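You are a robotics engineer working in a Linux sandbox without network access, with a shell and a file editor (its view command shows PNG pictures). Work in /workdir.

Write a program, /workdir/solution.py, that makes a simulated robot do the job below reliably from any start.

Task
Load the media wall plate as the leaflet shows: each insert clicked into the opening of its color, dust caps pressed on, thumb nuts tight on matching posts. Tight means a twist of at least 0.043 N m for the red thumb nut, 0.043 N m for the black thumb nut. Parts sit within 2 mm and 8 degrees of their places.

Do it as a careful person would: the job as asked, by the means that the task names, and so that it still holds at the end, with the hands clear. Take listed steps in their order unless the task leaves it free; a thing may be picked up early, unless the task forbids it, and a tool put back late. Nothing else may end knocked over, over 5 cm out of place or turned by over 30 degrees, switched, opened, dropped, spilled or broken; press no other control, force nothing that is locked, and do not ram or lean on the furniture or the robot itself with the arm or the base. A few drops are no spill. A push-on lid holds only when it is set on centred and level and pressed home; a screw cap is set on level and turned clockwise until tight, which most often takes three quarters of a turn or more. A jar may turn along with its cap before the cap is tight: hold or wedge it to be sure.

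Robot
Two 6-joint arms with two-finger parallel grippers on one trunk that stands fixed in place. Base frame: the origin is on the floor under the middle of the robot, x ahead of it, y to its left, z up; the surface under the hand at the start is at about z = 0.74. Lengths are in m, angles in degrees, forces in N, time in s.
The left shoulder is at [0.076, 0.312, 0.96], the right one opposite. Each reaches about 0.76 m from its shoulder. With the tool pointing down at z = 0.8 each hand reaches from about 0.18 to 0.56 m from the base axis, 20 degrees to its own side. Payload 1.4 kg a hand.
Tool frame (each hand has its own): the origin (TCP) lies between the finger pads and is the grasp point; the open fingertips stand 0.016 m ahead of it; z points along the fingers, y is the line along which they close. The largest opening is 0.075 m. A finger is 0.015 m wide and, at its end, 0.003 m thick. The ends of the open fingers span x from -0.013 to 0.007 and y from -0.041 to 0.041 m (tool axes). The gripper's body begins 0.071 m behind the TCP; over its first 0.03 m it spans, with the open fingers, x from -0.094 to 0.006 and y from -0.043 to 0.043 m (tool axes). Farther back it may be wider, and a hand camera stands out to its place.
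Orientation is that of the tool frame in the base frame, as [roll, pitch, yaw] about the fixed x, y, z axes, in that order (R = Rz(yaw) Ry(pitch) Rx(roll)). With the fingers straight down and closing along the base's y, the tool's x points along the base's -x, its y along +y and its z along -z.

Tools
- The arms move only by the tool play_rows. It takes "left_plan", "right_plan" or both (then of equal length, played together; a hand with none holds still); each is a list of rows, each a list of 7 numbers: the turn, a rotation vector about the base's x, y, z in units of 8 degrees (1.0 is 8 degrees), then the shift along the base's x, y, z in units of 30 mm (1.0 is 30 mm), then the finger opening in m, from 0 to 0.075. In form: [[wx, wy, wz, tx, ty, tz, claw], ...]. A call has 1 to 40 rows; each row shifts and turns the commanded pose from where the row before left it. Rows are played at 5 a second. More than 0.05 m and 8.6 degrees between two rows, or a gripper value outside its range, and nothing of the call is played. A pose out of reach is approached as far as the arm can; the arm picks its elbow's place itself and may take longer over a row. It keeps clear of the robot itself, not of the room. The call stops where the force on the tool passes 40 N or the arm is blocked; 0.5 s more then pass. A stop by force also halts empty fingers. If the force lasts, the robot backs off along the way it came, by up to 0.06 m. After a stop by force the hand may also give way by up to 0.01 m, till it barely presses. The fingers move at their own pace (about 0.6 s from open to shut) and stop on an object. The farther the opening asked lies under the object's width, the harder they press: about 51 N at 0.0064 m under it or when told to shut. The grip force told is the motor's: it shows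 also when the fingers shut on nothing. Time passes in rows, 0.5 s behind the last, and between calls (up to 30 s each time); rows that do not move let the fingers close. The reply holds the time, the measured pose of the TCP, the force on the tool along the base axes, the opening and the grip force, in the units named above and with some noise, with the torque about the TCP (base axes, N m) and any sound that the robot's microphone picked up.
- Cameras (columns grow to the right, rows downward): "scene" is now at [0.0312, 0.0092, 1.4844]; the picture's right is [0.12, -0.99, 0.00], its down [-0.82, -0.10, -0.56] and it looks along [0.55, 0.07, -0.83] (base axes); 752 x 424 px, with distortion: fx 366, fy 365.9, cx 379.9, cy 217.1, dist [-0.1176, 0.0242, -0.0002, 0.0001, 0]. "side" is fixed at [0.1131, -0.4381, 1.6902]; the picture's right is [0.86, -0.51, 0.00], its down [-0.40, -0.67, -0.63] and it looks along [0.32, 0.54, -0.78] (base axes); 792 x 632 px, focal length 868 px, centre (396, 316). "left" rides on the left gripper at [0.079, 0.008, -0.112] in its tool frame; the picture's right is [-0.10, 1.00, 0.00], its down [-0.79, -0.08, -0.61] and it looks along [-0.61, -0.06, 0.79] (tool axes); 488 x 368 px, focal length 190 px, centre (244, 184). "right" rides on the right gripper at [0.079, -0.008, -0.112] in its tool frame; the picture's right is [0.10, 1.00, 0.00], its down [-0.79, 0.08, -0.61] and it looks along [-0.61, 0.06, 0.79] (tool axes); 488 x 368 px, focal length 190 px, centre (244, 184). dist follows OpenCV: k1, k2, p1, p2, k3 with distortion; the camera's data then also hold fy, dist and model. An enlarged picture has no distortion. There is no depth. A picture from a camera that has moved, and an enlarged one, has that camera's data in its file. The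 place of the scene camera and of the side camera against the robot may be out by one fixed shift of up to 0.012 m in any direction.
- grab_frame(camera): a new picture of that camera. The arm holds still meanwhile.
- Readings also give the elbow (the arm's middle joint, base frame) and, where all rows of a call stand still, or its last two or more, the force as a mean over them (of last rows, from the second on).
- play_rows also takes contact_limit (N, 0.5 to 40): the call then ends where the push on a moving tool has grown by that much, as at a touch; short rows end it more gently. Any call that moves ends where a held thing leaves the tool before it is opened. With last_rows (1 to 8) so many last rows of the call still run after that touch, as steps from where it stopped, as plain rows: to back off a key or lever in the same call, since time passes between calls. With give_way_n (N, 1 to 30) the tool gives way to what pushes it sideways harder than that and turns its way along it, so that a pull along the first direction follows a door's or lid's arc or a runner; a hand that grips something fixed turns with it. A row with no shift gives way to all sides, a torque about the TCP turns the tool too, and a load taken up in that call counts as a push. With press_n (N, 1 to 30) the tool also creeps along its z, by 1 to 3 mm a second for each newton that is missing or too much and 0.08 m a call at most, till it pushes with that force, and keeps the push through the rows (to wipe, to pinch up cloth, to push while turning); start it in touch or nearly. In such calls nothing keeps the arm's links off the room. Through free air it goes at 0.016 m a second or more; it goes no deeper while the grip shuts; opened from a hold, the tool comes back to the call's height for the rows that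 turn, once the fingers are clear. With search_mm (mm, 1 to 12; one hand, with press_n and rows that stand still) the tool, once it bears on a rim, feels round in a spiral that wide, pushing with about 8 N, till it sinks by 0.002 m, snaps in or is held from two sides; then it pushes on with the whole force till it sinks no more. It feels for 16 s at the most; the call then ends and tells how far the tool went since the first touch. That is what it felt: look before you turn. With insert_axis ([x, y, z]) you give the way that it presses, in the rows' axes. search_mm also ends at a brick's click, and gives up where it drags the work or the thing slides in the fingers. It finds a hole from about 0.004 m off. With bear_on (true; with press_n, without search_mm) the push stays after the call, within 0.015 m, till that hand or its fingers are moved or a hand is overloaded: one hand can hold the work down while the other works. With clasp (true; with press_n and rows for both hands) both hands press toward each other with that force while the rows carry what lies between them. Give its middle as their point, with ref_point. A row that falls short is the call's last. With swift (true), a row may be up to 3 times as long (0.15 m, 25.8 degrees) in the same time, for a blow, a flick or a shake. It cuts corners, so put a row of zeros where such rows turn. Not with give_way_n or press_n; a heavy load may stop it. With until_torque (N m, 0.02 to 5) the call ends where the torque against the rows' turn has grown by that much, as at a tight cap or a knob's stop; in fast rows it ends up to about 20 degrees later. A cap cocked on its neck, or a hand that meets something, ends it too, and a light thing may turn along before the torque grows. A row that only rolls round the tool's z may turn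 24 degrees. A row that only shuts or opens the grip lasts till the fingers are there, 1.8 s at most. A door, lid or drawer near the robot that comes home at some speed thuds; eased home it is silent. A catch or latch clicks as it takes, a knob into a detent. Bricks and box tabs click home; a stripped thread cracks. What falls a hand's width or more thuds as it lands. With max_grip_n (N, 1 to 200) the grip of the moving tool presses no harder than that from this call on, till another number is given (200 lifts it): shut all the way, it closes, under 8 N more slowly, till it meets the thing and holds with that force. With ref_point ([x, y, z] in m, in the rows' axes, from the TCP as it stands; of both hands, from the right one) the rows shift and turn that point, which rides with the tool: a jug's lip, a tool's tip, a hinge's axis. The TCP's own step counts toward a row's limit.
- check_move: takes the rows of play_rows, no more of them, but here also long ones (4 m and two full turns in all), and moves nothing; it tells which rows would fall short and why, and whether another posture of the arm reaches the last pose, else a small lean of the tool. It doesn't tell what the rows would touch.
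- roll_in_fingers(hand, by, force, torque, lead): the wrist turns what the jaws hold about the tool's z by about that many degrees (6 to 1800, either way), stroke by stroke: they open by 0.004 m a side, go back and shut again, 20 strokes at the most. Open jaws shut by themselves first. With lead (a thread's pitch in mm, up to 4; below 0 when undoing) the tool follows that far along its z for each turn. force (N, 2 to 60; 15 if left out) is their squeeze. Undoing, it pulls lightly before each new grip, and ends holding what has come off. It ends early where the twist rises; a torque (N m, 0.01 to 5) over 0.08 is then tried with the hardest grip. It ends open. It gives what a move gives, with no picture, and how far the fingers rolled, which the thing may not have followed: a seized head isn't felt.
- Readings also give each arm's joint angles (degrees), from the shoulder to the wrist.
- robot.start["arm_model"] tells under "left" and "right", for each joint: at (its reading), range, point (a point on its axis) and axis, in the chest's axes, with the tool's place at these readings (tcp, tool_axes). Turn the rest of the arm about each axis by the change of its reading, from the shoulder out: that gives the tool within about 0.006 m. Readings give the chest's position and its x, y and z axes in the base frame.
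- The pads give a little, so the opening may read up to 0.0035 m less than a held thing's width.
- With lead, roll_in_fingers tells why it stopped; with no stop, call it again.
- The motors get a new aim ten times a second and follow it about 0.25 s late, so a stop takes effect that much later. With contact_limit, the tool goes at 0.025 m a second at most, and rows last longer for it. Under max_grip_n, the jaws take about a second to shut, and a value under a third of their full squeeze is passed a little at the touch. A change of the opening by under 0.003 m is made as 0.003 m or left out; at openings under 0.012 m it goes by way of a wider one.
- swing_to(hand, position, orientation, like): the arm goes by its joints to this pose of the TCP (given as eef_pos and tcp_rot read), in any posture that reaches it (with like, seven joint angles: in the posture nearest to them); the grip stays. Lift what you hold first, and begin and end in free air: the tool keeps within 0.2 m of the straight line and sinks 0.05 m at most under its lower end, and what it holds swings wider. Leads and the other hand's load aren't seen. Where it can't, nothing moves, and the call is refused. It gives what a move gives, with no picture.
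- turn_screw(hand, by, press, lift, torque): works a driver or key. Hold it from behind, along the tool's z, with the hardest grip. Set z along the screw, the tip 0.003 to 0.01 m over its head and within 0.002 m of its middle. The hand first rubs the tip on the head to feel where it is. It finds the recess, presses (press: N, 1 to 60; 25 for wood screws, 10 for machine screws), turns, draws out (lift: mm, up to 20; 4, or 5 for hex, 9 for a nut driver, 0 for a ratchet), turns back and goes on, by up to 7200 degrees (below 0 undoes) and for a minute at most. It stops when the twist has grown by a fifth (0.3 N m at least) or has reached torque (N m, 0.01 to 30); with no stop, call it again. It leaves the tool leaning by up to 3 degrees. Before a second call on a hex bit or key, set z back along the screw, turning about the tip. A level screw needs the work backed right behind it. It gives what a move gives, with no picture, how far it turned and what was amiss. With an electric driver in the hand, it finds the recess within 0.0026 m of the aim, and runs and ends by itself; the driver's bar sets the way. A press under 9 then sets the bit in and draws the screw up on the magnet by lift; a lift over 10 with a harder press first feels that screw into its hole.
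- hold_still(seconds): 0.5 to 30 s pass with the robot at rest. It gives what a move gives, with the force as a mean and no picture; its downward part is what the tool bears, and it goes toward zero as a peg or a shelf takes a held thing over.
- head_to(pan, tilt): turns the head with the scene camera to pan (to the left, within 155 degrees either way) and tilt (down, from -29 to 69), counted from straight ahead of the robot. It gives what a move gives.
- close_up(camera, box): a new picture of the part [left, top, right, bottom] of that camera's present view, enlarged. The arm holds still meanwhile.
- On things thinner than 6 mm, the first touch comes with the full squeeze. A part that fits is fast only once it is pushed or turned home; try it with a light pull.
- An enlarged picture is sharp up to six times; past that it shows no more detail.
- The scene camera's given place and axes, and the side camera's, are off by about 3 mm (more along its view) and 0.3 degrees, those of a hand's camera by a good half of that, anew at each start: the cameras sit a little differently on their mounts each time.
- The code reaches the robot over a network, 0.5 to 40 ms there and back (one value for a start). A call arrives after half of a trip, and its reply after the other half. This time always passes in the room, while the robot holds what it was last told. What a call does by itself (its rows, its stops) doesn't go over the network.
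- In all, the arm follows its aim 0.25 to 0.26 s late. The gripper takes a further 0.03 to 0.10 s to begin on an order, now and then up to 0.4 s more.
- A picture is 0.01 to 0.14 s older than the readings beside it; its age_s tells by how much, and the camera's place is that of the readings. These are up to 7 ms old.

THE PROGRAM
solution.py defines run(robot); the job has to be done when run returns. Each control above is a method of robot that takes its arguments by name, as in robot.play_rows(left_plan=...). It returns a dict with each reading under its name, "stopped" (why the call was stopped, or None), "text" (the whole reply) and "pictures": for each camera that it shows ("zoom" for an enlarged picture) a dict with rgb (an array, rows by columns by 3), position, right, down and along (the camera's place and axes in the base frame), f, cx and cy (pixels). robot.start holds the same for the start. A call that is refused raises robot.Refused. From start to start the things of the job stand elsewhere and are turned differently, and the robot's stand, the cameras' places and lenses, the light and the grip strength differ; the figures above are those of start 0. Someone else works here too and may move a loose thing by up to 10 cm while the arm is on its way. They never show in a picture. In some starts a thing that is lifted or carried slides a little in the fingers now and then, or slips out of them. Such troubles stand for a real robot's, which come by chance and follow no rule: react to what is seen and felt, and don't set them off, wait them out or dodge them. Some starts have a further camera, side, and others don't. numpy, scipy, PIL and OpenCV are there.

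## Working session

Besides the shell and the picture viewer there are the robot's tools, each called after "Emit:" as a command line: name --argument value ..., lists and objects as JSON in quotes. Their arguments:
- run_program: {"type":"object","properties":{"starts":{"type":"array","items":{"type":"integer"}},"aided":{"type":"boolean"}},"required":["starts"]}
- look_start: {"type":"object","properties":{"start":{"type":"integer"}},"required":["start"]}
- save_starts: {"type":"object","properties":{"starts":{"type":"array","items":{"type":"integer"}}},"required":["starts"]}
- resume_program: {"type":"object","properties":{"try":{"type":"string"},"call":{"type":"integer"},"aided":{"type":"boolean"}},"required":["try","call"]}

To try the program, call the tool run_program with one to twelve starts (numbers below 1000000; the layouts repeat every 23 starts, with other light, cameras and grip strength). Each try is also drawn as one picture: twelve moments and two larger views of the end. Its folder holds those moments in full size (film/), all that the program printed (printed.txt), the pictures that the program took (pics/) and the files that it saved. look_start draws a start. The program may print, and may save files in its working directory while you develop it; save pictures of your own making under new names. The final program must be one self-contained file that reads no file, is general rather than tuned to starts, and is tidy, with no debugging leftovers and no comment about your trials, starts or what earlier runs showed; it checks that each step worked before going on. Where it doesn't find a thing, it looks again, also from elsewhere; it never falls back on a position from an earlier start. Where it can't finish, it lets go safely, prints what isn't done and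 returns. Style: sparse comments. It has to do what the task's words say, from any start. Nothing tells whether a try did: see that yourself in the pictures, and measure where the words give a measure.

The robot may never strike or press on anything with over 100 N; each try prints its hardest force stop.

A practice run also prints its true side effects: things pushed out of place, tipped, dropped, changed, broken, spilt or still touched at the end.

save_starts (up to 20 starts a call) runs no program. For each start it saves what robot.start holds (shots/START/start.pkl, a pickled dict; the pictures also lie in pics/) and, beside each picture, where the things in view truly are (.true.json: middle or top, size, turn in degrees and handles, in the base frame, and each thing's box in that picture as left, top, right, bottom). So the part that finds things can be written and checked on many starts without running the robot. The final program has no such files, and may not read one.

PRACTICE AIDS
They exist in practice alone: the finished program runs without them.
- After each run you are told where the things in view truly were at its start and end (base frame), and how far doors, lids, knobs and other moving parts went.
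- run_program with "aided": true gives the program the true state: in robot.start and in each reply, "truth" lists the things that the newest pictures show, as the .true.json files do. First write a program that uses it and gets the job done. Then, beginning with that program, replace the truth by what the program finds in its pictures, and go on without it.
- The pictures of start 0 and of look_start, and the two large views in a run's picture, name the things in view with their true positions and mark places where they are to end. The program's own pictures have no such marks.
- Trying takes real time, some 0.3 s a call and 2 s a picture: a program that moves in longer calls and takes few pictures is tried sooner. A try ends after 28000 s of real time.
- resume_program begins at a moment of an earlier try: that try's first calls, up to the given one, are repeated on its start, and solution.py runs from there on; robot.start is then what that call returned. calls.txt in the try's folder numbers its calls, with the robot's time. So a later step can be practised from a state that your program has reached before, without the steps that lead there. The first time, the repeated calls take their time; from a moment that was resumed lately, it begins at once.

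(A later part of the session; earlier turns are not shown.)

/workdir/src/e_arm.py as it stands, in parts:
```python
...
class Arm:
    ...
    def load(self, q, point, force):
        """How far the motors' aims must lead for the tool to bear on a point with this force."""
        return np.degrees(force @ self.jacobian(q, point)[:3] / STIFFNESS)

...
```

```bash
cd /workdir && sed -n 290,560p src/h_job.py
```

```text
        arm.line(raised(goal, -0.002), 0.005, learn=False)
        say('   put', gap_of(goal, arm.tool()), arm.force)  #dbg
        self.release(arm)

    # ------------------------------------------------------------ mounting

    def align(self, arm, holder, place, height, within, setback):
        """Bring the held part over its place on the holder, so that the shoulder lowers it to this height dead on."""
        part = arm.part
        tip = -height * Z if part.is_insert else 0 * Z
        offset = height * Z - setback * arm.skid((holder @ place)[:3, 3])
        for turn in range(7):
            goal = shifted(holder @ place, offset)
            point = apply(goal, tip)
            up = (0.003 + 2 * within) * arm.arc(point)
            short = (point + up - apply(arm.tool() @ arm.held, tip))[2]
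            if short > 0.002:
                arm.rock(short, point)
            elif turn == 0:
                arm.line(shifted(goal, up + 0.001 * Z) @ inv(arm.held), 0.005, learn=False)
            arm.settle(shifted(goal, up) @ inv(arm.held), point + up, 0.8 * within, 0.002, 1.5)
            arm.brace(point)
            holder = self.sight_holder(arm, holder, point)
            if turn < 2:
                self.sight_held(arm, self.on_holder(holder))
            error = apply(arm.tool() @ arm.held, tip) - apply(shifted(holder @ place, offset), tip)
            miss = np.linalg.norm(error - error[2] * arm.arc(point))
            say('   align', 1000 * (error - error[2] * arm.arc(point)), 'over %.1f' % (1000 * error[2]), gap_of(holder @ place, arm.tool() @ arm.held)[:3], arm.force, truth_of(self, arm.part))  #dbg
            if miss < within * (1 + 0.2 * turn) and abs(error[2] - up[2]) < 0.0035:
                break
        return holder, error[2]

    def on_holder(self, holder):
        world = self.world
        return [(world.holder_model, holder)] + [(p.model, holder @ inv(world.holder) @ p.pose) for p in world.parts if p.seated]

    def height_over(self, arm, holder, place):
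        """How far the held part stands over its seat, and the holder's pose."""
        holder = self.sight_holder(arm, holder, (holder @ place)[:3, 3])
        self.sight_held(arm, self.on_holder(holder))
        say('   over seat', gap_of(holder @ place, arm.tool() @ arm.held), arm.force, truth_of(self, arm.part))  #dbg
        off = (inv(holder @ place) @ arm.tool() @ arm.held)[:3, 3]
        return off[2] if np.linalg.norm(off[:2]) < 0.005 else max(off[2], arm.part.rim), holder

    def lower(self, arm, holder, place, height, enough, within, setback):
        """Lower the held part past the height at which it meets an edge. Gives its height over the seat, and the holder's pose."""
        part = arm.part
        holder, over = self.align(arm, holder, place, height, within, setback)
        arm.rock(-over - 0.004, (arm.tool() @ arm.held)[:3, 3])
        over, holder = self.height_over(arm, holder, place)
        if over < enough - 0.001:
            return over, holder
        point = apply(arm.tool() @ arm.held, -height * part.is_insert * Z)
        arm.stir(point, 0.3 if part.is_cap else 0.5, over - enough + 0.002, 10 if part.is_insert and over < part.rim - 0.0005 else 6)
        return self.height_over(arm, holder, place)

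    def set_in(self, arm, seat):
        """Set the held part in as far as it goes without force."""
        part, holder = arm.part, self.world.holder
        place, tip = inv(holder) @ seat, max(part.rim, -part.model.low[2])
        T = seat @ inv(arm.held)
        self.travel(arm, raised(T, max(tip + 0.03, PLATE_TOP + 0.055 - apply(T, EYE)[2])))
        part.last_seen = part.middle(seat)
        holder, over = self.sight_holder(arm, holder, seat[:3, 3], 0.012), 1
        for setback in SETBACKS:
            say('   attempt', 1000 * setback, round(arm.reply['t']))  #dbg
            if part.has_rods and over > tip - 0.004:
                over, holder = self.lower(arm, holder, place, tip - 0.002, tip - 0.001, 0.0012, 0)
            if not part.has_rods or part.entered < over < tip - 0.002:
                over, holder = self.lower(arm, holder, place, part.rim - 0.0005, part.entered, 0.0005, setback)
            if over < part.entered:
                return holder, place
        raise Trouble('it did not go in')

    def can_press(self, arm):
        """Whether the wrist can bear a push in this grip, and the fingertips stay off the plate."""
        lowest = apply(inv(arm.held), hand_model(round(1000 * arm.gap)).points)[:, 2].min()
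        say('   can press: lever %.0f lowest %.1f' % (1000 * lever(arm.tool()), 1000 * lowest))  #dbg
        return lever(arm.tool()) < LONGEST_LEVER + 0.01 and (arm.part.is_cap or lowest > 0.001)

    def press(self, arm, holder, place):
        """Push the held part down, harder each time, till it clicks. Gives its height over the seat."""
        part, q = arm.part, arm.q
        rest, point = q + arm.lag.mean(0), part.middle(arm.tool() @ arm.held)
        arm.grip(0, 200 if part.is_insert else 20)
        for i, force in enumerate(PUSHES):
            if arm.clicked or arm.gap < 0.005:
                break
            low, top = (rest + arm.load(q, point, rot(Z, 140 * i) @ X * (i > 1) - f * Z) for f in (4, force))
            with contextlib.suppress(Trouble):
                arm.play([low, (low + top) / 2, top, top, low, low], swift=True)
            say('   push', force, arm.clicked, gap_of(holder @ place, arm.tool() @ arm.held), arm.force)  #dbg
        arm.play([arm.q] * 2)
        part.presses += 1
        over = self.height_over(arm, holder, place)[0]
        part.seated = over < 0.003 if arm.clicked else over < 0.0005 and part.presses > 3
        return over

    def strokes(self, part):
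        """The arm and the tool poses of the widest clockwise sweep round a nut on its post."""
        centre, others, found = apply(self.world.seat(part), 0.0095 * Z), self.world.others(part), []
        for arm, tilt in itertools.product(self.arms, (25, 30, 35, 40, 45)):
            T = np.array([tool_pose(centre, yaw, tilt) @ pose(None, -PAD + [-0.002, 0, 0.0015]) for yaw in range(150, -151, -5)])
            good = (strain(arm, T) < 0.35) & (room(T, hand_points(15, 32), others) > 1.3)
            for free, run in itertools.groupby(range(len(T)), good.__getitem__):
                run = list(run)
                if free and len(run) > 5:
                    spare = max(len(run) - 23, 0) // 2
                    found.append((min(len(run), 23) - 0.1 * tilt, arm, T[run[spare:len(run) - spare]]))
        if not found:
            raise Trouble('there is no room to turn it')
        return max(found, key=lambda f: f[0])[1:]

    def nut_height(self, arm, part, holder, place):
        """How far the nut stands over its seat, and the holder's pose."""
        holder = self.sight_holder(arm, holder, (holder @ place)[:3, 3])
        seat, others = holder @ place, self.on_holder(holder) + arm.body()
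        view = arm.look(part.middle(seat), 0.06)
        fits = [fit([view], part.model, raised(seat, h), spread_of(0.7, np.array([0.4, 0.4, 2])), others, 10) for h in (0, 0.002, 0.004, 0.006)]
        evidence, T = max(((view.evidence(part.model, T, others), T) for T in fits), key=lambda f: f[0])
        say('   nut', round(evidence), gap_of(seat, T), truth_of(self, part)); show(view, [(part.model, T)], 'nut', others)  #dbg
        if evidence < 15:
            raise Trouble('it is not on its post')
        return (inv(seat) @ T)[2, 3], holder

    def stroke(self, arm, tools, axis, squeeze, limit):
        """Grip the nut, turn it till the twist passes the limit, and swing back open. Gives the twists read on the way."""
        path, pad, twists, reached = arm.joints(tools), apply(tools[0], PAD), [], 0
        log = [1000 * (apply(arm.tool(), PAD) - pad)]  #dbg
        arm.settle(tools[0], pad, 0.001, 0.0012, 3)
        log.append(1000 * (apply(arm.tool(), PAD) - pad))  #dbg
        with contextlib.suppress(Trouble):
            if np.linalg.norm(apply(arm.tool(), PAD) - pad) < 0.0035:
                arm.grip(0, squeeze)
            log.append(1000 * (apply(arm.tool(), PAD) - pad))  #dbg
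            for leg in np.array_split(np.arange(1, len(path)), 3):
                if 0.012 < arm.gap < 0.0165 and max(twists, default=0) < limit:
                    arm.follow([q + arm.load(q, axis, -Z) for q in path[leg]], learn=False)
                    reached = leg[-1]
                    twists += [arm.torque[2]] * (0.012 < arm.gap < 0.0165)
                    log.append(1000 * (apply(arm.tool(), PAD) - apply(tools[reached], PAD)))  #dbg
        say('   stroke', squeeze, np.round(100 * np.array(twists)), 'gap %.1f' % (1000 * arm.gap), *log, round(arm.reply['t']))  #dbg
        arm.claw = NUT_OPENING
        arm.play([arm.aim, arm.q])
        if arm.in_step:
            arm.follow(path[reached::-1], still=0, learn=False)
        else:
            self.lift(arm)
            self.travel(arm, tools[0])
        arm.rest()
        return twists

    def screw(self, part):
        """Turn a nut that sits on its post, stroke by stroke, till it is down and bears the twist at which the fingers slip."""
        world = self.world
        arm, tools = self.strokes(part)
        place, holder = inv(world.holder) @ world.seat(part), world.holder
        say('   strokes', arm.hand, desc(tools[0]), desc(tools[-1]), arm.lag)  #dbg
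        tools, heights, twists, squeeze, free, tight = inv(holder) @ tools, [], [], 18, 0.05, False
        arm.claw = NUT_OPENING
        self.travel(arm, raised(holder @ tools[0], 0.03))
        holder = self.sight_holder(arm, holder, (holder @ place)[:3, 3], 0.012)
        arm.line(raised(holder @ tools[0], 0.004), 0.008)
        for stroke in range(1500 // len(tools)):
            if stroke % 4 == 0 or tight:
                over, holder = self.nut_height(arm, part, holder, place)
                heights.append(over)
                if tight and over < 0.0015:
                    part.seated, part.pose = True, world.seat(part)
                    break
                if len(heights) > 4 and over > max(heights[-5] - 0.001, 0.002):
                    raise Trouble('it does not run on its thread')
                squeeze = 18 if over > 0.002 else min(max(30, squeeze + 8 * (over < 0.001)), 60)
            twists += self.stroke(arm, raised(holder @ tools, 0.7 * max(over, 0)), (holder @ place)[:3, 3], squeeze, free + 0.13)
            free = min(np.median(twists[:24]), 0.06) if len(twists) > 8 else free
            tight = len(twists) > 4 and np.median(twists[-5:]) > free + TIGHT
        self.lift(arm, 0.04)

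    def choose(self, planner, shunned):
        grasp = planner.grasp(shunned) if len(shunned) < 3 else None
        return grasp or planner.pinch(self.rng, shunned)

    def step(self, part, shunned):
        """Bring the part one move nearer to being mounted."""
        world = self.world
        if part.pose is None:
            self.find(part)
        elif part.is_nut and world.started(part, part.pose):
            return self.screw(part)
        planner = Planner(world, self.arms, part)
        grasp = planner.grasp(shunned)
        if grasp:
            self.inspect(grasp.arm, part, part.pose @ grasp.tool)
        else:
            self.inspect(self.nearer(part.middle()), part)
        started = world.started(part, part.pose)
        if started and part.is_nut:
            return self.screw(part)
        grasp = self.choose(planner, shunned)
        if grasp is None:
            raise Trouble('the fingers cannot get at it')
        arm = grasp.arm
        say('   grasp', arm.hand, desc(part.pose @ grasp.tool), 'w %.1f spare %.0f cost %.2f' % (1000 * grasp.width, 1000 * grasp.spare, grasp.cost), 'exact' if grasp.exact else planner.pinched, 'started' * started)  #dbg
        shunned.append(part.pose @ grasp.tool)
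        self.take(part, grasp._replace(tool=raised(grasp.tool, 0.001 * started)))
        if started and grasp.exact:
            holder = self.sight_holder(arm, world.holder, part.middle(), 0.01)
            if self.press(arm, holder, inv(world.holder) @ world.seat(part)) < 0.003:
                return self.release(arm)
        self.lift(arm)
        self.sight_held(arm)
        arm.held = part.likelier(arm.held)
        shunned.clear()
        T, is_seat = planner.destination(arm, arm.held, arm.gap, grasp.exact)
        say('   to', desc(T @ inv(arm.held)), 1000 * part.middle(T), is_seat)  #dbg
        if not is_seat:
            return self.put_down(arm, T)
        holder, place = self.set_in(arm, T)
        if not part.is_nut and (arm.clicked or self.can_press(arm)) and self.press(arm, holder, place) > part.entered:
            raise Trouble('it did not go in')
        self.release(arm)

    def recover(self):
        """After trouble: leave what is held on the table, and get the hands clear."""
        for arm in self.arms:
            try:
                if arm.part:
                    arm.rest()
                    arm.part.last_seen = np.r_[apply(arm.tool(), PAD)[:2], TABLE + 0.01]
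                if arm.part and arm.gap > 0.003 and not arm.clicked:
                    self.lift(arm)
                    self.put_down(arm, Planner(self.world, self.arms, arm.part).destination(arm, arm.held, arm.gap, False)[0])
                elif not arm.parked:
                    if arm.part and arm.clicked:
                        arm.part.seated = True
                    arm.part = None
                    arm.grip(max(arm.claw, arm.gap + 0.011))
                    self.lift(arm, 0.04)
            except Trouble:
                arm.part = None

    def mount(self, part):
        shunned, troubles = [], 0
        for _ in range(20):
            say(part.name, round(check_time(self.robot.hold_still(seconds=0.5))))  #dbg
            try:
                self.step(part, shunned)
            except Trouble as trouble:
                say('   TROUBLE', trouble)  #dbg
                troubles += 1
                if troubles % 3 == 0 and part.pose is not None:
                    part.not_at.append(part.middle())
                self.recover()
                part.pose = self.world.seat(part) if part.seated else None
            if part.seated or troubles > 6:
                return


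def run(robot):
    job = Job(robot)
    job.survey()
    for arm in job.arms:
        job.calibrate(arm)
    for part in job.world.parts:
        if skip(job, part): continue  #dbg
        if part.home[0] is None or part.home[0].seated:
            job.mount(part)
    for arm in job.arms:
        job.park(arm)
    print('not done:', [part.name for part in job.world.parts if not part.seated])
```

```bash
cd /workdir && python3 - <<'E'
import pickle, numpy as np
np.set_printoptions(precision=2, suppress=True, linewidth=200)
L=pickle.load(open('runs/024_start12/ident.pkl','rb'))
for h in ('left',):
    a0=None
    for hand,tag,t,aim,q in L:
        if hand!=h: continue
        if a0 is None: a0=aim
        print('%-9s %6.1f'%(tag,t), (aim-a0)[0].round(2), aim-q)
E
```

```text
swing        4.3 0.0 [-0.26  1.53 -1.31 -1.21  0.96  0.87]
swing        5.3 0.0 [-0.25  1.51 -1.28 -1.23  0.96  0.87]
swing        6.4 0.0 [-0.25  1.43 -1.11 -1.36  0.92  0.77]
swing        7.4 0.0 [-0.24  1.41 -1.06 -1.39  0.92  0.78]
swing        8.4 0.0 [-0.24  1.39 -1.02 -1.4   0.93  0.78]
up           9.1 0.25 [-0.07  1.55 -1.11 -1.2   1.05  0.82]
up           9.8 0.5 [ 0.12  1.85 -1.48 -0.8   1.24  0.99]
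up          10.5 0.75 [ 0.23  1.64 -1.52 -0.45  1.35  1.06]
up          11.2 1.0 [ 0.4   1.67 -1.3  -0.45  1.32  0.93]
up          11.9 1.25 [ 0.47  1.51 -1.29 -0.05  1.01  0.8 ]
up          12.6 1.5 [ 0.55  1.72 -1.54  0.24  1.11  0.92]
up          13.3 1.75 [ 0.45  1.75 -1.59  0.38  1.11  0.9 ]
up          14.0 2.0 [ 0.62  1.88 -1.64  0.64  1.31  0.99]
up          14.7 2.25 [ 0.4   1.73 -1.51  0.99  1.06  1.14]
up          15.4 2.5 [ 0.5   1.47 -0.96  1.06  0.99  0.79]
up          16.1 2.75 [ 0.43  1.59 -1.04  1.15  1.01  0.59]
up          16.9 3.0 [ 0.47  1.78 -1.45  1.44  1.25  0.73]
up          17.6 3.25 [ 0.62  1.76 -1.35  1.39  1.32  0.8 ]
up          18.3 3.5 [ 0.47  1.32 -0.75  1.1   1.27  0.92]
uphold      19.3 3.5 [ 0.4   1.36 -0.93  1.03  1.09  0.98]
uphold      20.3 3.5 [ 0.39  1.35 -0.91  1.02  1.09  0.97]
uphold      21.3 3.5 [ 0.38  1.31 -0.82  0.97  1.09  0.96]
uphold      22.3 3.5 [ 0.37  1.3  -0.8   0.95  1.08  0.95]
uphold      23.4 3.5 [ 0.36  1.25 -0.69  0.88  1.08  0.93]
uphold      24.4 3.5 [ 0.35  1.21 -0.57  0.79  1.07  0.93]
uphold      25.4 3.5 [ 0.34  1.2  -0.52  0.75  1.07  0.92]
uphold      26.4 3.5 [ 0.34  1.16 -0.46  0.72  1.07  0.91]
down        27.1 3.25 [ 0.1   0.93 -0.19  0.44  0.82  0.67]
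down        27.8 3.0 [-0.07  0.68  0.02  0.3   0.49  0.45]
down        28.5 2.75 [-0.12  0.43  0.23  0.1   0.24  0.2 ]
down        29.2 2.5 [-0.32  0.22  0.41 -0.09  0.01  0.  ]
down        29.9 2.25 [-0.5  -0.02  0.7  -0.36 -0.21 -0.17]
down        30.6 2.0 [-0.43 -0.22  0.93 -0.62 -0.44 -0.4 ]
down        31.3 1.75 [-0.46 -0.49  1.1  -0.87 -0.64 -0.61]
down        32.0 1.5 [-0.44 -0.72  1.22 -1.06 -0.94 -0.6 ]
down        32.7 1.25 [-0.48 -0.93 -0.16 -0.78 -1.   -0.7 ]
down        33.4 1.0 [-0.44 -1.2   0.11 -0.9  -1.   -0.8 ]
down        34.1 0.75 [-0.51 -1.35  0.21 -1.02 -1.06 -0.78]
down        34.8 0.5 [-0.53 -1.66  0.6  -1.22 -1.2  -1.02]
down        35.5 0.25 [-0.55 -1.91  0.93 -1.42 -1.21 -1.03]
down        36.2 0.0 [-0.47 -1.95  0.24 -1.06 -1.04 -0.68]
down        36.9 -0.25 [-0.51 -2.21  0.38 -1.03 -1.16 -0.6 ]
down        37.6 -0.5 [-0.47 -2.04  0.45 -1.08 -1.17 -0.71]
down        38.3 -0.75 [-0.57 -2.26  0.68 -1.26 -1.21 -0.8 ]
down        39.0 -1.0 [-0.47 -2.28  0.7  -1.24 -1.08 -0.87]
down        39.7 -1.25 [-0.55 -2.32  0.8  -1.2  -1.16 -0.9 ]
down        40.5 -1.5 [-0.6  -2.63  1.17 -1.62 -1.37 -1.12]
down        41.1 -1.75 [-0.41 -2.19  0.83 -1.17 -1.02 -0.71]
down        41.9 -2.0 [-0.6  -2.36  0.99 -1.4  -1.13 -0.82]
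down        42.6 -2.25 [-0.64 -2.46  1.02 -1.44 -1.24 -0.76]
down        43.3 -2.5 [-0.47 -2.44  1.19 -1.69 -1.02 -0.99]
down        44.0 -2.75 [-0.55 -2.65  1.39 -1.78 -1.12 -1.03]
down        44.7 -3.0 [-0.53 -2.39  1.24 -1.66 -1.07 -0.69]
down        45.4 -3.25 [-0.6  -2.39  1.25 -1.68 -1.22 -0.91]
down        46.1 -3.5 [-0.62 -2.68  1.58 -1.94 -1.3  -0.98]
downhold    47.1 -3.5 [-0.61 -2.66  1.63 -2.01 -1.29 -0.97]
downhold    48.1 -3.5 [-0.59 -2.64  1.61 -2.   -1.28 -0.94]
downhold    49.1 -3.5 [-0.59 -2.61  1.57 -1.99 -1.28 -0.95]
downhold    50.1 -3.5 [-0.55 -2.56  1.57 -2.02 -1.26 -0.9 ]
downhold    51.1 -3.5 [-0.54 -2.54  1.55 -2.01 -1.26 -0.89]
downhold    52.1 -3.5 [-0.51 -2.37  1.31 -1.7  -1.   -0.6 ]
downhold    53.1 -3.5 [-0.5  -2.36  1.31 -1.7  -0.99 -0.59]
downhold    54.1 -3.5 [-0.49 -2.32  1.26 -1.68 -0.99 -0.58]
up2         54.8 -3.25 [-0.25 -2.08  1.03 -1.44 -0.75 -0.34]
up2         55.5 -3.0 [-0.09 -1.8   0.62 -1.11 -0.54 -0.18]
up2         56.2 -2.75 [-0.06 -1.57  0.27 -0.82 -0.37  0.02]
up2         56.9 -2.5 [ 0.12 -1.37  0.08 -0.62 -0.15  0.2 ]
up2         57.6 -2.25 [ 0.32 -1.14 -0.13 -0.41  0.07  0.4 ]
up2         58.4 -2.0 [ 0.42 -0.89 -0.38 -0.13  0.34  0.7 ]
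up2         59.1 -1.75 [ 0.44 -0.61 -0.7   0.14  0.58  0.91]
up2         59.8 -1.5 [ 0.43 -0.31 -1.04  0.51  0.91  1.08]
up2         60.6 -1.25 [ 0.3  -0.12 -1.22  0.65  0.76  0.6 ]
up2         61.3 -1.0 [ 0.53  0.11 -1.41  0.86  1.    0.83]
up2         62.0 -0.75 [ 0.53  0.28 -1.23  0.96  1.15  0.99]
up2         62.7 -0.5 [ 0.58  0.55 -1.48  1.36  1.26  1.09]
up2         63.4 -0.25 [ 0.51  0.83 -1.4   1.46  1.09  0.73]
up2         64.1 0.0 [ 0.46  1.09 -1.23  1.39  1.14  0.82]
up2hold     65.1 0.0 [ 0.42  1.04 -1.1   1.2   1.05  0.73]
up2hold     66.1 0.0 [ 0.41  1.01 -1.02  1.15  1.04  0.73]
up2hold     67.1 0.0 [ 0.39  0.98 -0.98  1.12  1.03  0.71]
up2hold     68.1 0.0 [ 0.39  0.95 -0.9   1.07  1.03  0.7 ]
up2hold     69.1 0.0 [ 0.39  0.98 -0.99  1.21  1.11  0.74]
up2hold     70.1 0.0 [ 0.39  0.95 -0.91  1.16  1.1   0.74]
up2hold     71.1 0.0 [ 0.38  0.94 -0.89  1.15  1.1   0.73]
up2hold     72.1 0.0 [ 0.35  0.96 -0.95  1.25  1.02  0.74]
centre      72.8 -0.35 [ 0.07 -0.02  0.19 -0.14  0.03  0.07]
centre      73.8 -0.35 [ 0.05 -0.04  0.21 -0.15  0.03  0.05]
centre      74.8 -0.35 [ 0.05 -0.01  0.18 -0.14  0.02  0.05]
centre      75.8 -0.35 [ 0.05 -0.01  0.18 -0.14  0.02  0.05]
step        76.8 2.11 [ 0.15  1.9  -1.85  1.79  1.29  0.93]
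step        77.8 2.11 [ 0.14  1.52 -1.    1.18  1.02  0.77]
step        78.8 2.11 [ 0.13  1.51 -0.97  1.16  1.02  0.76]
step        79.8 2.11 [ 0.13  1.49 -0.92  1.13  1.02  0.77]
step        80.8 2.11 [ 0.12  1.47 -0.89  1.12  1.02  0.75]
step        81.8 2.11 [ 0.13  1.45 -0.85  1.1   1.02  0.76]
step        82.8 2.11 [ 0.12  1.44 -0.83  1.09  1.01  0.75]
centre      83.5 1.99 [ 0.08  0.13 -0.04  0.12  0.04  0.16]
centre      84.5 1.99 [ 0.08  0.13 -0.04  0.12  0.04  0.16]
centre      85.5 1.99 [ 0.08  0.13 -0.04  0.12  0.04  0.16]
centre      86.5 1.99 [ 0.08  0.13 -0.04  0.12  0.04  0.16]
step        87.4 -0.59 [-0.26 -2.13  0.95 -1.74 -1.12 -1.01]
step        88.4 -0.59 [-0.26 -2.06  0.64 -1.21 -0.85 -0.79]
step        89.4 -0.59 [-0.26 -2.06  0.64 -1.21 -0.85 -0.79]
step        90.4 -0.59 [-0.25 -2.03  0.58 -1.19 -0.85 -0.79]
step        91.4 -0.59 [-0.25 -2.03  0.6  -1.21 -0.85 -0.79]
step        92.4 -0.59 [-0.24 -2.01  0.58 -1.19 -0.84 -0.78]
step        93.4 -0.59 [-0.24 -1.99  0.56 -1.2  -0.84 -0.78]
fast        95.2 -15.59 [ 0.03 -2.25  1.31 -1.73 -0.99 -1.21]
fast        96.2 -15.59 [ 0.03 -2.19  1.15 -1.46 -0.75 -0.87]
fast        97.2 -15.59 [ 0.03 -2.16  1.11 -1.45 -0.75 -0.88]
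fast        98.2 -15.59 [ 0.03 -2.14  1.08 -1.44 -0.75 -0.88]
fast        99.2 -15.59 [ 0.03 -2.14  1.09 -1.46 -0.75 -0.88]
fast       100.2 -15.59 [ 0.03 -2.11  1.06 -1.44 -0.75 -0.88]
fast       101.2 -15.59 [ 0.03 -2.11  1.06 -1.44 -0.75 -0.88]
fast       102.9 -0.59 [ 0.11  1.83 -1.84  2.09  1.39  1.32]
fast       103.9 -0.59 [ 0.09  1.68 -1.6   1.49  0.98  0.83]
fast       104.9 -0.59 [ 0.1   1.66 -1.55  1.46  0.98  0.84]
fast       105.9 -0.59 [ 0.09  1.63 -1.47  1.41  0.98  0.83]
fast       106.9 -0.59 [ 0.1   1.61 -1.44  1.4   0.98  0.84]
fast       107.9 -0.59 [ 0.06  1.65 -1.54  1.51  0.9   0.85]
fast       108.9 -0.59 [ 0.07  1.63 -1.5   1.5   0.9   0.86]
```

```bash
cd /workdir && cat src/a_kin.py && python3 - <<'E'
import pickle, numpy as np
np.set_printoptions(precision=2, suppress=True, linewidth=200)
L=pickle.load(open('runs/024_start12/ident.pkl','rb'))
for h in ('right',):
    a0=None
    for hand,tag,t,aim,q in L:
        if hand!=h: continue
        if a0 is None: a0=aim; print(a0, L[0][3])
        print('%-9s %6.1f'%(tag,t), (aim-a0)[0].round(2), aim-q)
E
head -c 1500 runs/024_start12/calls.txt; ls runs/024_start12
```

```text
import collections
import contextlib
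import functools
import itertools

import cv2
import numpy as np
from scipy.optimize import least_squares
from scipy.spatial.transform import Rotation

HANDS = ('left', 'right')
X, Y, Z = np.eye(3)


def unit(v):
    v = np.asarray(v, float)
    return v / max(np.linalg.norm(v), 1e-12)


def rot(axis, degrees):
    return cv2.Rodrigues(unit(axis) * np.radians(degrees))[0]


def rotvec(R):
    return Rotation.from_matrix(R).as_rotvec()


def angle(R):
    return np.degrees(np.arccos(np.clip((np.trace(R[:3, :3]) - 1) / 2, -1, 1)))


def between(a, b):
    return np.degrees(np.arccos(np.clip(unit(a) @ unit(b), -1, 1)))


def pose(R=None, p=(0, 0, 0)):
    T = np.eye(4)
    if R is not None:
        T[:3, :3] = R
    T[:3, 3] = p
    return T


def inv(T):
    return pose(T[:3, :3].T, -T[:3, :3].T @ T[:3, 3])


def apply(T, points):
    return np.asarray(points, float) @ T[:3, :3].T + T[:3, 3]


def shifted(T, d):
    return pose(T[:3, :3], T[:3, 3] + d)


def raised(T, height):
    return T + (pose(None, height * Z) - np.eye(4))


def twist(v):
    return pose(cv2.Rodrigues(np.array(v[:3], float))[0], v[3:6])


def blend(A, B, s):
    turn = cv2.Rodrigues(s * rotvec(B[:3, :3] @ A[:3, :3].T))[0]
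    return pose(turn @ A[:3, :3], (1 - s) * A[:3, 3] + s * B[:3, 3])


DOWN = np.diag([-1.0, 1.0, -1.0])
UPPER, FORE, FORE_BEND = 0.264, np.hypot(0.245, 0.06), np.arctan2(0.06, 0.245)
WRIST, HAND, HAND_OFF = 0.074, 0.1663, 0.044
LOW = np.array([-148, -88, 2, -88, 2, -118.0])
HIGH = np.array([173, 118, 175, 88, 178, 118.0])


def side_of(hand):
    return 1.0 if hand == 'left' else -1.0


def solve_arm(hand, T):
    """Joint angles for a stack of tool poses, and the room left in reach (m) and joint range (degrees)."""
    T = np.asarray(T, float)
    s = side_of(hand)
    R = T[..., :3, :3]
    w = T[..., :3, 3] - R @ np.array([HAND_OFF, 0, HAND]) - np.array([0.06, 0.3 * s, 0.96])
    az = np.arctan2(w[..., 1], w[..., 0])
    c, n = np.cos(az)[..., None], np.sin(az)[..., None]
    M = np.stack([c * R[..., 0, :] + n * R[..., 1, :], c * R[..., 1, :] - n * R[..., 0, :], R[..., 2, :]], -2) @ DOWN
    pitch = np.arctan2(M[..., 0, 2], M[..., 2, 2])
    sway = -np.arcsin(np.clip(M[..., 1, 2], -1, 1))
    roll = np.arctan2(M[..., 1, 0], M[..., 1, 1])
    r = np.hypot(w[..., 0], w[..., 1]) - 0.02 + WRIST * np.sin(pitch)
    h = w[..., 2] + WRIST * np.cos(pitch)
    d = np.maximum(np.hypot(r, h), 1e-6)
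    bend = np.arccos(np.clip((d * d - UPPER ** 2 - FORE ** 2) / (2 * UPPER * FORE), -1, 1))
    q1 = np.arctan2(r, h) - np.arctan2(FORE * np.sin(bend), UPPER + FORE * np.cos(bend))
    q2 = bend + FORE_BEND
    q = np.degrees(np.stack([-s * az, q1, q2, pitch + np.pi - q1 - q2, np.pi / 2 + s * sway, s * roll], -1))
    return q, UPPER + FORE - d, np.minimum(q - LOW, HIGH - q).min(-1)


def arm_frames(hand, q):
    """Shoulder, elbow, wrist and hand-root points and the tool pose for six joint angles."""
    s = side_of(hand)
    A = rot(Z, -s * q[0])
    shoulder = np.array([0.06, 0.3 * s, 0.96]) + A @ [0.02, 0, 0]
    elbow = shoulder + A @ rot(Y, q[1]) @ [0, 0, UPPER]
    wrist = elbow + A @ rot(Y, q[1] + q[2] - 90) @ [0.245, 0, 0.06]
    B = A @ rot(Y, q[1] + q[2] + q[3] - 180)
    root = wrist - B @ [0, 0, WRIST]
    R = B @ rot(X, s * (q[4] - 90)) @ rot(Z, s * q[5]) @ DOWN
    return np.array([shoulder, elbow, wrist, root]), pose(R, root + R @ [HAND_OFF, 0, HAND])
[ 16.41  25.54  95.22  50.06  86.02 -23.27] [ 26.47  39.45  69.44  43.51 120.19  43.89]
swing      113.6 0.0 [-0.35  1.14 -1.01 -1.25 -0.67  0.91]
swing      114.6 0.0 [-0.34  1.1  -0.95 -1.27 -0.67  0.92]
swing      115.6 0.0 [-0.32  1.16 -1.04 -1.16 -0.63  0.94]
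swing      116.6 0.0 [-0.31  1.12 -0.97 -1.2  -0.62  0.95]
swing      117.6 0.0 [-0.32  1.16 -1.02 -1.18 -0.63  0.94]
up         118.4 0.25 [-0.18  1.38 -1.23 -0.8  -0.46  0.97]
up         119.1 0.5 [ 0.    1.44 -1.24 -0.58 -0.23  1.06]
up         119.8 0.75 [ 0.06  1.39 -1.09 -0.29 -0.09  0.91]
up         120.5 1.0 [ 0.28  1.58 -1.31 -0.03  0.23  1.03]
up         121.2 1.25 [ 0.46  1.41 -1.18  0.2   0.38  0.82]
up         121.9 1.5 [ 0.56  1.62 -1.36  0.41  0.63  1.12]
up         122.6 1.75 [ 0.62  1.41 -1.28  0.81  0.84  1.08]
up         123.3 2.0 [ 0.53  1.59 -1.43  1.01  1.13  0.99]
up         124.0 2.25 [ 0.7   1.45 -1.35  1.14  1.28  1.09]
up         124.8 2.5 [ 0.39  1.55 -1.34  1.4   1.2   0.97]
up         125.5 2.75 [ 0.61  1.81 -1.61  1.71  1.34  1.09]
up         126.2 3.0 [ 0.53  1.62 -1.27  1.3   1.25  1.14]
up         126.9 3.25 [ 0.53  1.69 -1.39  1.36  1.26  1.16]
up         127.6 3.5 [ 0.55  1.43 -1.07  1.22  1.24  1.19]
uphold     128.6 3.5 [ 0.54  1.41 -1.03  1.2   1.24  1.18]
uphold     129.6 3.5 [ 0.52  1.41 -1.    1.18  1.24  1.17]
uphold     130.6 3.5 [ 0.51  1.38 -0.96  1.17  1.24  1.16]
uphold     131.6 3.5 [ 0.51  1.35 -0.92  1.15  1.24  1.15]
uphold     132.6 3.5 [ 0.49  1.35 -0.91  1.15  1.24  1.14]
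uphold     133.6 3.5 [ 0.48  1.36 -0.88  1.15  1.14  1.12]
uphold     134.6 3.5 [ 0.46  1.33 -0.85  1.13  1.15  1.21]
uphold     135.6 3.5 [ 0.45  1.33 -0.83  1.13  1.15  1.19]
down       136.3 3.25 [ 0.22  1.07 -0.55  0.85  0.9   0.96]
down       137.0 3.0 [ 0.1   0.92 -0.44  0.83  0.72  0.64]
down       137.7 2.75 [-0.07  0.66 -0.12  0.52  0.48  0.47]
down       138.4 2.5 [-0.22  0.38  0.16  0.26  0.23  0.22]
down       139.2 2.25 [-0.4   0.16  0.4   0.09  0.02  0.03]
down       139.9 2.0 [-0.64 -0.08  0.66 -0.18 -0.23 -0.21]
down       140.6 1.75 [-0.46 -0.34  0.56 -0.55 -0.34 -0.41]
down       141.3 1.5 [-0.58 -0.63  0.84 -0.8  -0.58 -0.63]
down       142.0 1.25 [-0.62 -0.82  1.03 -1.04 -0.82 -0.77]
down       142.7 1.0 [-0.53 -1.04  1.08 -1.23 -1.08 -0.78]
down       143.4 0.75 [-0.7  -1.21  0.87 -1.33 -1.29 -0.83]
down       144.1 0.5 [-0.53 -1.5   0.64 -1.21 -1.14 -0.86]
down       144.8 0.25 [-0.63 -1.75  0.97 -1.5  -1.23 -0.87]
down       145.5 0.0 [-0.38 -2.03  1.18 -1.54 -1.05 -0.83]
down       146.2 -0.25 [-0.49 -2.19  1.08 -1.47 -1.16 -0.94]
down       146.9 -0.5 [-0.63 -2.02  0.74 -1.24 -1.37 -1.1 ]
down       147.6 -0.75 [-0.43 -2.28  1.02 -1.36 -1.2  -1.11]
down       148.3 -1.0 [-0.59 -2.08  0.89 -1.36 -1.22 -0.89]
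down       149.0 -1.25 [-0.73 -2.32  1.18 -1.53 -1.5  -0.94]
down       149.7 -1.5 [-0.52 -2.15  1.05 -1.46 -1.09 -0.85]
down       150.4 -1.75 [-0.64 -1.97  0.94 -1.38 -1.25 -1.  ]
down       151.2 -2.0 [-0.63 -2.25  1.23 -1.56 -1.44 -1.1 ]
down       151.8 -2.25 [-0.7  -1.91  0.67 -1.24 -1.5  -1.2 ]
down       152.6 -2.5 [-0.56 -1.79  0.7  -1.27 -1.13 -0.89]
down       153.3 -2.75 [-0.61 -2.12  1.02 -1.49 -1.2  -0.85]
down       154.0 -3.0 [-0.64 -2.01  0.96 -1.45 -1.24 -0.91]
down       154.7 -3.25 [-0.68 -2.06  0.91 -1.34 -1.34 -1.07]
down       155.4 -3.5 [-0.8  -2.21  1.2  -1.52 -1.56 -1.11]
downhold   156.4 -3.5 [-0.61 -2.17  1.16 -1.52 -1.33 -1.12]
downhold   157.4 -3.5 [-0.58 -2.09  1.04 -1.39 -1.29 -1.1 ]
downhold   158.4 -3.5 [-0.58 -2.09  1.04 -1.39 -1.29 -1.1 ]
downhold   159.4 -3.5 [-0.56 -2.07  1.01 -1.38 -1.28 -1.09]
downhold   160.4 -3.5 [-0.55 -2.06  1.   -1.38 -1.28 -1.07]
downhold   161.4 -3.5 [-0.53 -2.05  1.01 -1.4  -1.28 -1.06]
downhold   162.4 -3.5 [-0.52 -2.03  0.97 -1.39 -1.28 -1.05]
downhold   163.4 -3.5 [-0.52 -2.03  0.97 -1.39 -1.28 -1.05]
up2        164.1 -3.25 [-0.29 -1.79  0.71 -1.12 -1.03 -0.81]
up2        164.8 -3.0 [-0.12 -1.52  0.44 -0.86 -0.79 -0.64]
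up2        165.5 -2.75 [ 0.08 -1.26  0.18 -0.61 -0.53 -0.34]
up2        166.2 -2.5 [ 0.23 -1.   -0.14 -0.3  -0.28 -0.09]
up2        166.9 -2.25 [ 0.3  -0.77 -0.31 -0.15 -0.18  0.08]
up2        167.6 -2.0 [ 0.5  -0.53 -0.6   0.15  0.06  0.28]
up2        168.3 -1.75 [ 0.62 -0.29 -0.76  0.42  0.35  0.49]
up2        169.0 -1.5 [ 0.51 -0.05 -0.94  0.66  0.49  0.68]
up2        169.8 -1.25 [ 0.51  0.18 -0.94  0.91  0.71  0.76]
up2        170.4 -1.0 [ 0.55  0.37 -1.15  1.21  0.93  0.81]
up2        171.2 -0.75 [ 0.48  0.64 -1.02  1.08  1.13  0.84]
up2        171.9 -0.5 [ 0.62  0.92 -1.23  1.28  1.35  0.88]
up2        172.6 -0.25 [ 0.49  1.1  -0.95  1.07  1.12  0.95]
up2        173.3 0.0 [ 0.6   1.31 -1.16  1.21  1.15  0.98]
up2hold    174.3 0.0 [ 0.51  1.4  -1.34  1.4   1.17  0.88]
up2hold    175.3 0.0 [ 0.5   1.37 -1.3   1.39  1.17  0.87]
up2hold    176.3 0.0 [ 0.49  1.35 -1.25  1.35  1.17  0.86]
up2hold    177.3 0.0 [ 0.47  1.35 -1.24  1.34  1.18  0.94]
up2hold    178.3 0.0 [ 0.46  1.33 -1.19  1.31  1.18  0.93]
up2hold    179.3 0.0 [ 0.45  1.3  -1.15  1.3   1.18  0.92]
up2hold    180.3 0.0 [ 0.41  1.34 -1.13  1.29  1.08  0.88]
up2hold    181.3 0.0 [ 0.4   1.32 -1.08  1.26  1.08  0.87]
centre     182.0 -0.4 [ 0.11 -0.01  0.16 -0.11  0.15  0.1 ]
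centre     183.0 -0.4 [0.13 0.07 0.04 0.02 0.2  0.11]
centre     184.0 -0.4 [0.13 0.07 0.04 0.02 0.2  0.11]
centre     185.0 -0.4 [ 0.11 -0.01  0.16 -0.11  0.15  0.1 ]
step       185.9 1.99 [ 0.36  1.61 -1.31  1.52  1.31  0.94]
step       186.9 1.99 [ 0.31  1.56 -1.26  1.42  1.04  0.91]
step       187.9 1.99 [ 0.3   1.53 -1.23  1.41  1.04  0.9 ]
step       188.9 1.99 [ 0.31  1.52 -1.18  1.38  1.04  0.9 ]
step       189.9 1.99 [ 0.29  1.51 -1.17  1.37  1.03  0.89]
step       190.9 1.99 [ 0.28  1.49 -1.13  1.36  1.03  0.88]
step       191.9 1.99 [ 0.29  1.47 -1.1   1.35  1.03  0.88]
centre     192.7 1.7 [0.06 0.1  0.07 0.01 0.09 0.05]
centre     193.7 1.7 [0.06 0.1  0.07 0.01 0.09 0.05]
centre     194.7 1.7 [0.06 0.1  0.07 0.01 0.09 0.05]
centre     195.7 1.7 [0.05 0.09 0.08 0.01 0.09 0.03]
step       196.6 -0.85 [-0.51 -1.69  0.53 -1.18 -1.6  -1.15]
step       197.6 -0.85 [-0.48 -1.74  0.6  -1.08 -1.38 -0.93]
step       198.6 -0.85 [-0.48 -1.72  0.57 -1.07 -1.38 -0.94]
step       199.6 -0.85 [-0.47 -1.71  0.56 -1.07 -1.38 -0.92]
step       200.6 -0.85 [-0.47 -1.71  0.58 -1.09 -1.38 -0.92]
step       201.6 -0.85 [-0.46 -1.68  0.54 -1.08 -1.38 -0.91]
step       202.6 -0.85 [-0.46 -1.68  0.54 -1.08 -1.38 -0.91]
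fast       204.3 -15.85 [-0.25 -2.04  1.2  -1.66 -1.33 -1.05]
fast       205.3 -15.85 [-0.25 -2.01  1.05 -1.49 -1.19 -0.83]
fast       206.3 -15.85 [-0.23 -2.01  1.05 -1.5  -1.18 -0.81]
fast       207.3 -15.85 [-0.23 -1.99  1.02 -1.49 -1.18 -0.81]
fast       208.3 -15.85 [-0.22 -1.96  1.01 -1.51 -1.18 -0.8 ]
fast       209.3 -15.85 [-0.22 -1.96  1.01 -1.51 -1.18 -0.8 ]
fast       210.3 -15.85 [-0.22 -1.94  0.99 -1.5  -1.18 -0.8 ]
fast       212.0 -0.85 [ 0.25  1.61 -1.65  1.73  1.37  1.22]
fast       213.0 -0.85 [ 0.23  1.57 -1.57  1.58  0.91  0.64]
fast       214.0 -0.85 [ 0.22  1.55 -1.52  1.55  0.9   0.62]
fast       215.0 -0.85 [ 0.21  1.53 -1.48  1.54  0.9   0.61]
fast       216.1 -0.85 [ 0.22  1.51 -1.44  1.51  0.9   0.62]
fast       217.1 -0.85 [ 0.2   1.49 -1.4   1.5   0.9   0.61]
fast       218.1 -0.85 [ 0.19  1.47 -1.35  1.47  0.9   0.6 ]
1 1.1 s hold_still
2 1.1 s grab_frame
3 2.1 s hold_still
4 2.1 s grab_frame
5 3.4 s swing_to
6 4.3 s play_rows
7 5.3 s hold_still
8 6.4 s hold_still
9 7.4 s hold_still
10 8.4 s hold_still
11 9.1 s play_rows
12 9.8 s play_rows
13 10.5 s play_rows
14 11.2 s play_rows
15 11.9 s play_rows
16 12.6 s play_rows
17 13.3 s play_rows
18 14.0 s play_rows
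19 14.7 s play_rows
20 15.4 s play_rows
21 16.1 s play_rows
22 16.9 s play_rows
23 17.6 s play_rows
24 18.3 s play_rows
25 19.3 s hold_still
26 20.3 s hold_still
27 21.3 s hold_still
28 22.3 s hold_still
29 23.4 s hold_still
30 24.4 s hold_still
31 25.4 s hold_still
32 26.4 s hold_still
33 27.1 s play_rows
34 27.8 s play_rows
35 28.5 s play_rows
36 29.2 s play_rows
37 29.9 s play_rows
38 30.6 s play_rows
39 31.3 s play_rows
40 32.0 s play_rows
41 32.7 s play_rows
42 33.4 s play_rows
43 34.1 s play_rows
44 34.8 s play_rows
45 35.5 s play_rows
46 36.2 s play_rows
47 36.9 s play_rows
48 37.6 s play_rows
49 38.3 s play_rows
50 39.0 s play_rows
51 39.7 s play_rows
52 40.5 s play_rows
53 41.1 s play_rows
54 41.9 s play_rows
55 42.6 s play_rows
56 43.3 s play_rows
57 44.0 s play_rows
58 44.7 s play_rows
59 45.4 s play_rows
60 46.1 s play_rows
61 47.1 s hold_still
62 48.1 s hold_still
63 49.1 s hold_still
64 50.1 s hold_still
65 51.1 s hold_still
66 52.1 s hold_still
67 53.1 s hold_still
68 54.1 s hold_still
69 54.8 s play_rows
70 55.5 s play_rows
71 56.2 s play_rows
72 56.9 s play_rows
73 57.6 s play_rows
74 58.4 s play_rows
75 59.1 s play_rowcalls.txt
film
film.png
ident.pkl
out.txt
pics
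printed.txt
solution.py
```

```bash
cd /workdir && cat dev/nutlog.py; python3 dev/nutlog.py 023 all | cut -c1-220 | head -90
```

```text
import sys,glob,re
for d in sorted(glob.glob(f'runs/{sys.argv[1]}_start*'),key=lambda s:int(s.split('start')[1])):
    o=[]
    for l in open(d+'/out.txt'):
        s=re.sub(r'^(#\d+)+','',l); l=s.split(); m=re.findall(r'\[([^\]]*)\]',s)
        if not l: continue
        if l[0]=='stroke' and (len(sys.argv)>2 or float(l[1])>20 or len(m[0].split())<3): o.append(l[1]+':'+','.join(x.rstrip('.') for x in m[0].split()))
        elif l[0]=='nut': o.append('[%s %s/%s]'%(l[1],m[0].split()[-1],m[1].split()[-1] if len(m)>1 else '?'))
        elif l[0]=='strokes': o.append('|')
    print(d.split('_')[-1],' '.join(o)[-700:])
start2 | [79 6.3/6.1] 18: 18:2,5,4 18:5,2,5 18:2,1,1 [70 5.6/5.1] 18:3,1,1 18:7,6,8 18:5,-1,3 18: [74 4.5/4.1] 18: 18: 18: 18:3,6,3 [77 4./4.1] 18:2,4,3 18:4,4,1 18:6,6,6 18:3,2,4 [77 2.9/3.1] 18:7,2,5
start7 | [76 6.5/6.1] 18:1,3,7 18:3,5,3 18:7,2,7 18:6,5,1 [72 5.3/5.1] 18:1,8,1 18:8,3,5 18: 18:4,4,3 [70 4.4/4.1] 18:0,-4,4 18:2,7,7 18:5,6,3 18:2,3,7 [79 3.1/3.1] 18: 18:2,1,3 18: 18:6,0,3 [94 2.4/2.1] 18: 18:0,3,7 18:
start8 | [85 6.2/6.1] 18:6,3,4 18:4,5,3 18:6,7,7
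start9 | [82 6.3/6.1] 18:4,5,2 18:3,3,3 18:4,7,5 18:3,3,3 [82 5./5.1] 18:3,5,2 18:1,5,4 18: 18:6,2,2 [90 4.3/4.1] 18:2,4,7 18:4,1,8 18: 18:6,5,6 [98 3.2/3.1] 18: 18:6,2,8 18: 18: [89 2.8/3.1] 18: 18: 18:1,6,1 18: [88 2.5
start12 | [73 6.2/6.1] 18: 18: 18:5,8,5 18: [87 6./6.1] 18:4,6,4 18:6,6,1 18: 18: [65 5.5/5.1] 18:5,2,4 18: 18: 18: [77 5./5.1] 18:5,7,3 18: 18: 18: [79 4.6/5.1] 18: 18: 18: 18: [77 4.8/5.1] 18: 18: 18:0,1,4 18: [75 4.5/
start13 | [69 6.4/6.1] 18:8,6,3 18: 18:4,7,5 18:5,6,5 [64 5.4/5.1] 18: 18:7,4,6 18:3,3,3 18:3,3,2 [69 4.5/4.1] 18: 18:5,0,6 18: 18: [64 4.2/4.1] 18: 18:4,2,2 18:5,6,-3 18:6,5,3 [71 3.2/3.1] 18:6,5,5 18: 18:4,7,5 18: [68 
start14 | [92 6.5/6.1] 18:5,7,6 18:3,4,2 18: 18:7,5,3 [97 5.3/5.1] 18:4,5,2 18:6,4,3 18: 18: [90 4.8/5.1] 18:3,3,3 18: 18: 18: [98 4.5/4.1] 18: 18: 18: 18: [98 4.7/4.1] 18: 18: 18: 18:4,6,3 [84 4.2/4.1] 18:9,7,6 18: 18: 
start15 | [86 6.1/6.1] 18:8,6,3 18:3,2,4 18:3,4,2 18:5,2,5 [81 5.5/5.1] 18: 18:6,7,3 18:5,6,5 18:3,4,2 [75 4.1/4.1] 18:5,2,4 18:4,5,4 18:4,3,4 18:6,7,4 [74 3./3.1] 18:3,1,3 18: 18: 18:5,3,3 [89 1.6/2.1] 30: 30: 30:4,7,6 
start16 | [75 6.6/6.1] 18:4,6,6 18:3,7,6 18:4,6,4 18:4,5,4 [73 5.4/5.1] 18:6,7,4 18:3,6,5 18:2,2,7 18:6,4,7 [73 4.4/4.1] 18:5,-1,4 18:5,4,2 18:3,4,1 18:7,6,3 [70 3.6/3.1] 18:3,2,6
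start17 | [82 6.2/6.1] 18:4,1,0 18: 18:5,3,1 18: [96 5.8/6.1] 18:4,8,5 18: 18: 18: [89 5.4/5.1] 18: 18:3,5,3 18: 18:3,0,1 [89 4.7/5.1] 18: 18: 18: 18: [96 4.9/5.1] 18: 18:4,3,4 18: 18: [86 4.6/4.1] 18: 18: 18: 18: [87 4.
start18 | [76 6.5/6.1] 18:10,7,7 18:3,2,5 18:4,4,4 18:5,7,8 [76 5.3/5.1] 18:2,3,4 18:8,5,4 18: 18: [70 4.9/5.1] 18:1,3,5 18: 18: 18: [77 4.5/4.1] 18: 18:6,6,7 18:6,5,5 18:6,2,3 [77 3.8/4.1] 18: 18:5,5,1 18: 18:7,5,5 [72 
start19 | [84 6.4/6.1] 18:5,5,4 18:9,3,8 18:6,5,3 18: [77 5.4/5.1] 18:7,6,2 18:8,5,2 18: 18:5,4,6 [88 4.4/4.1] 18:5,3,3 18: 18:6,5,4
```

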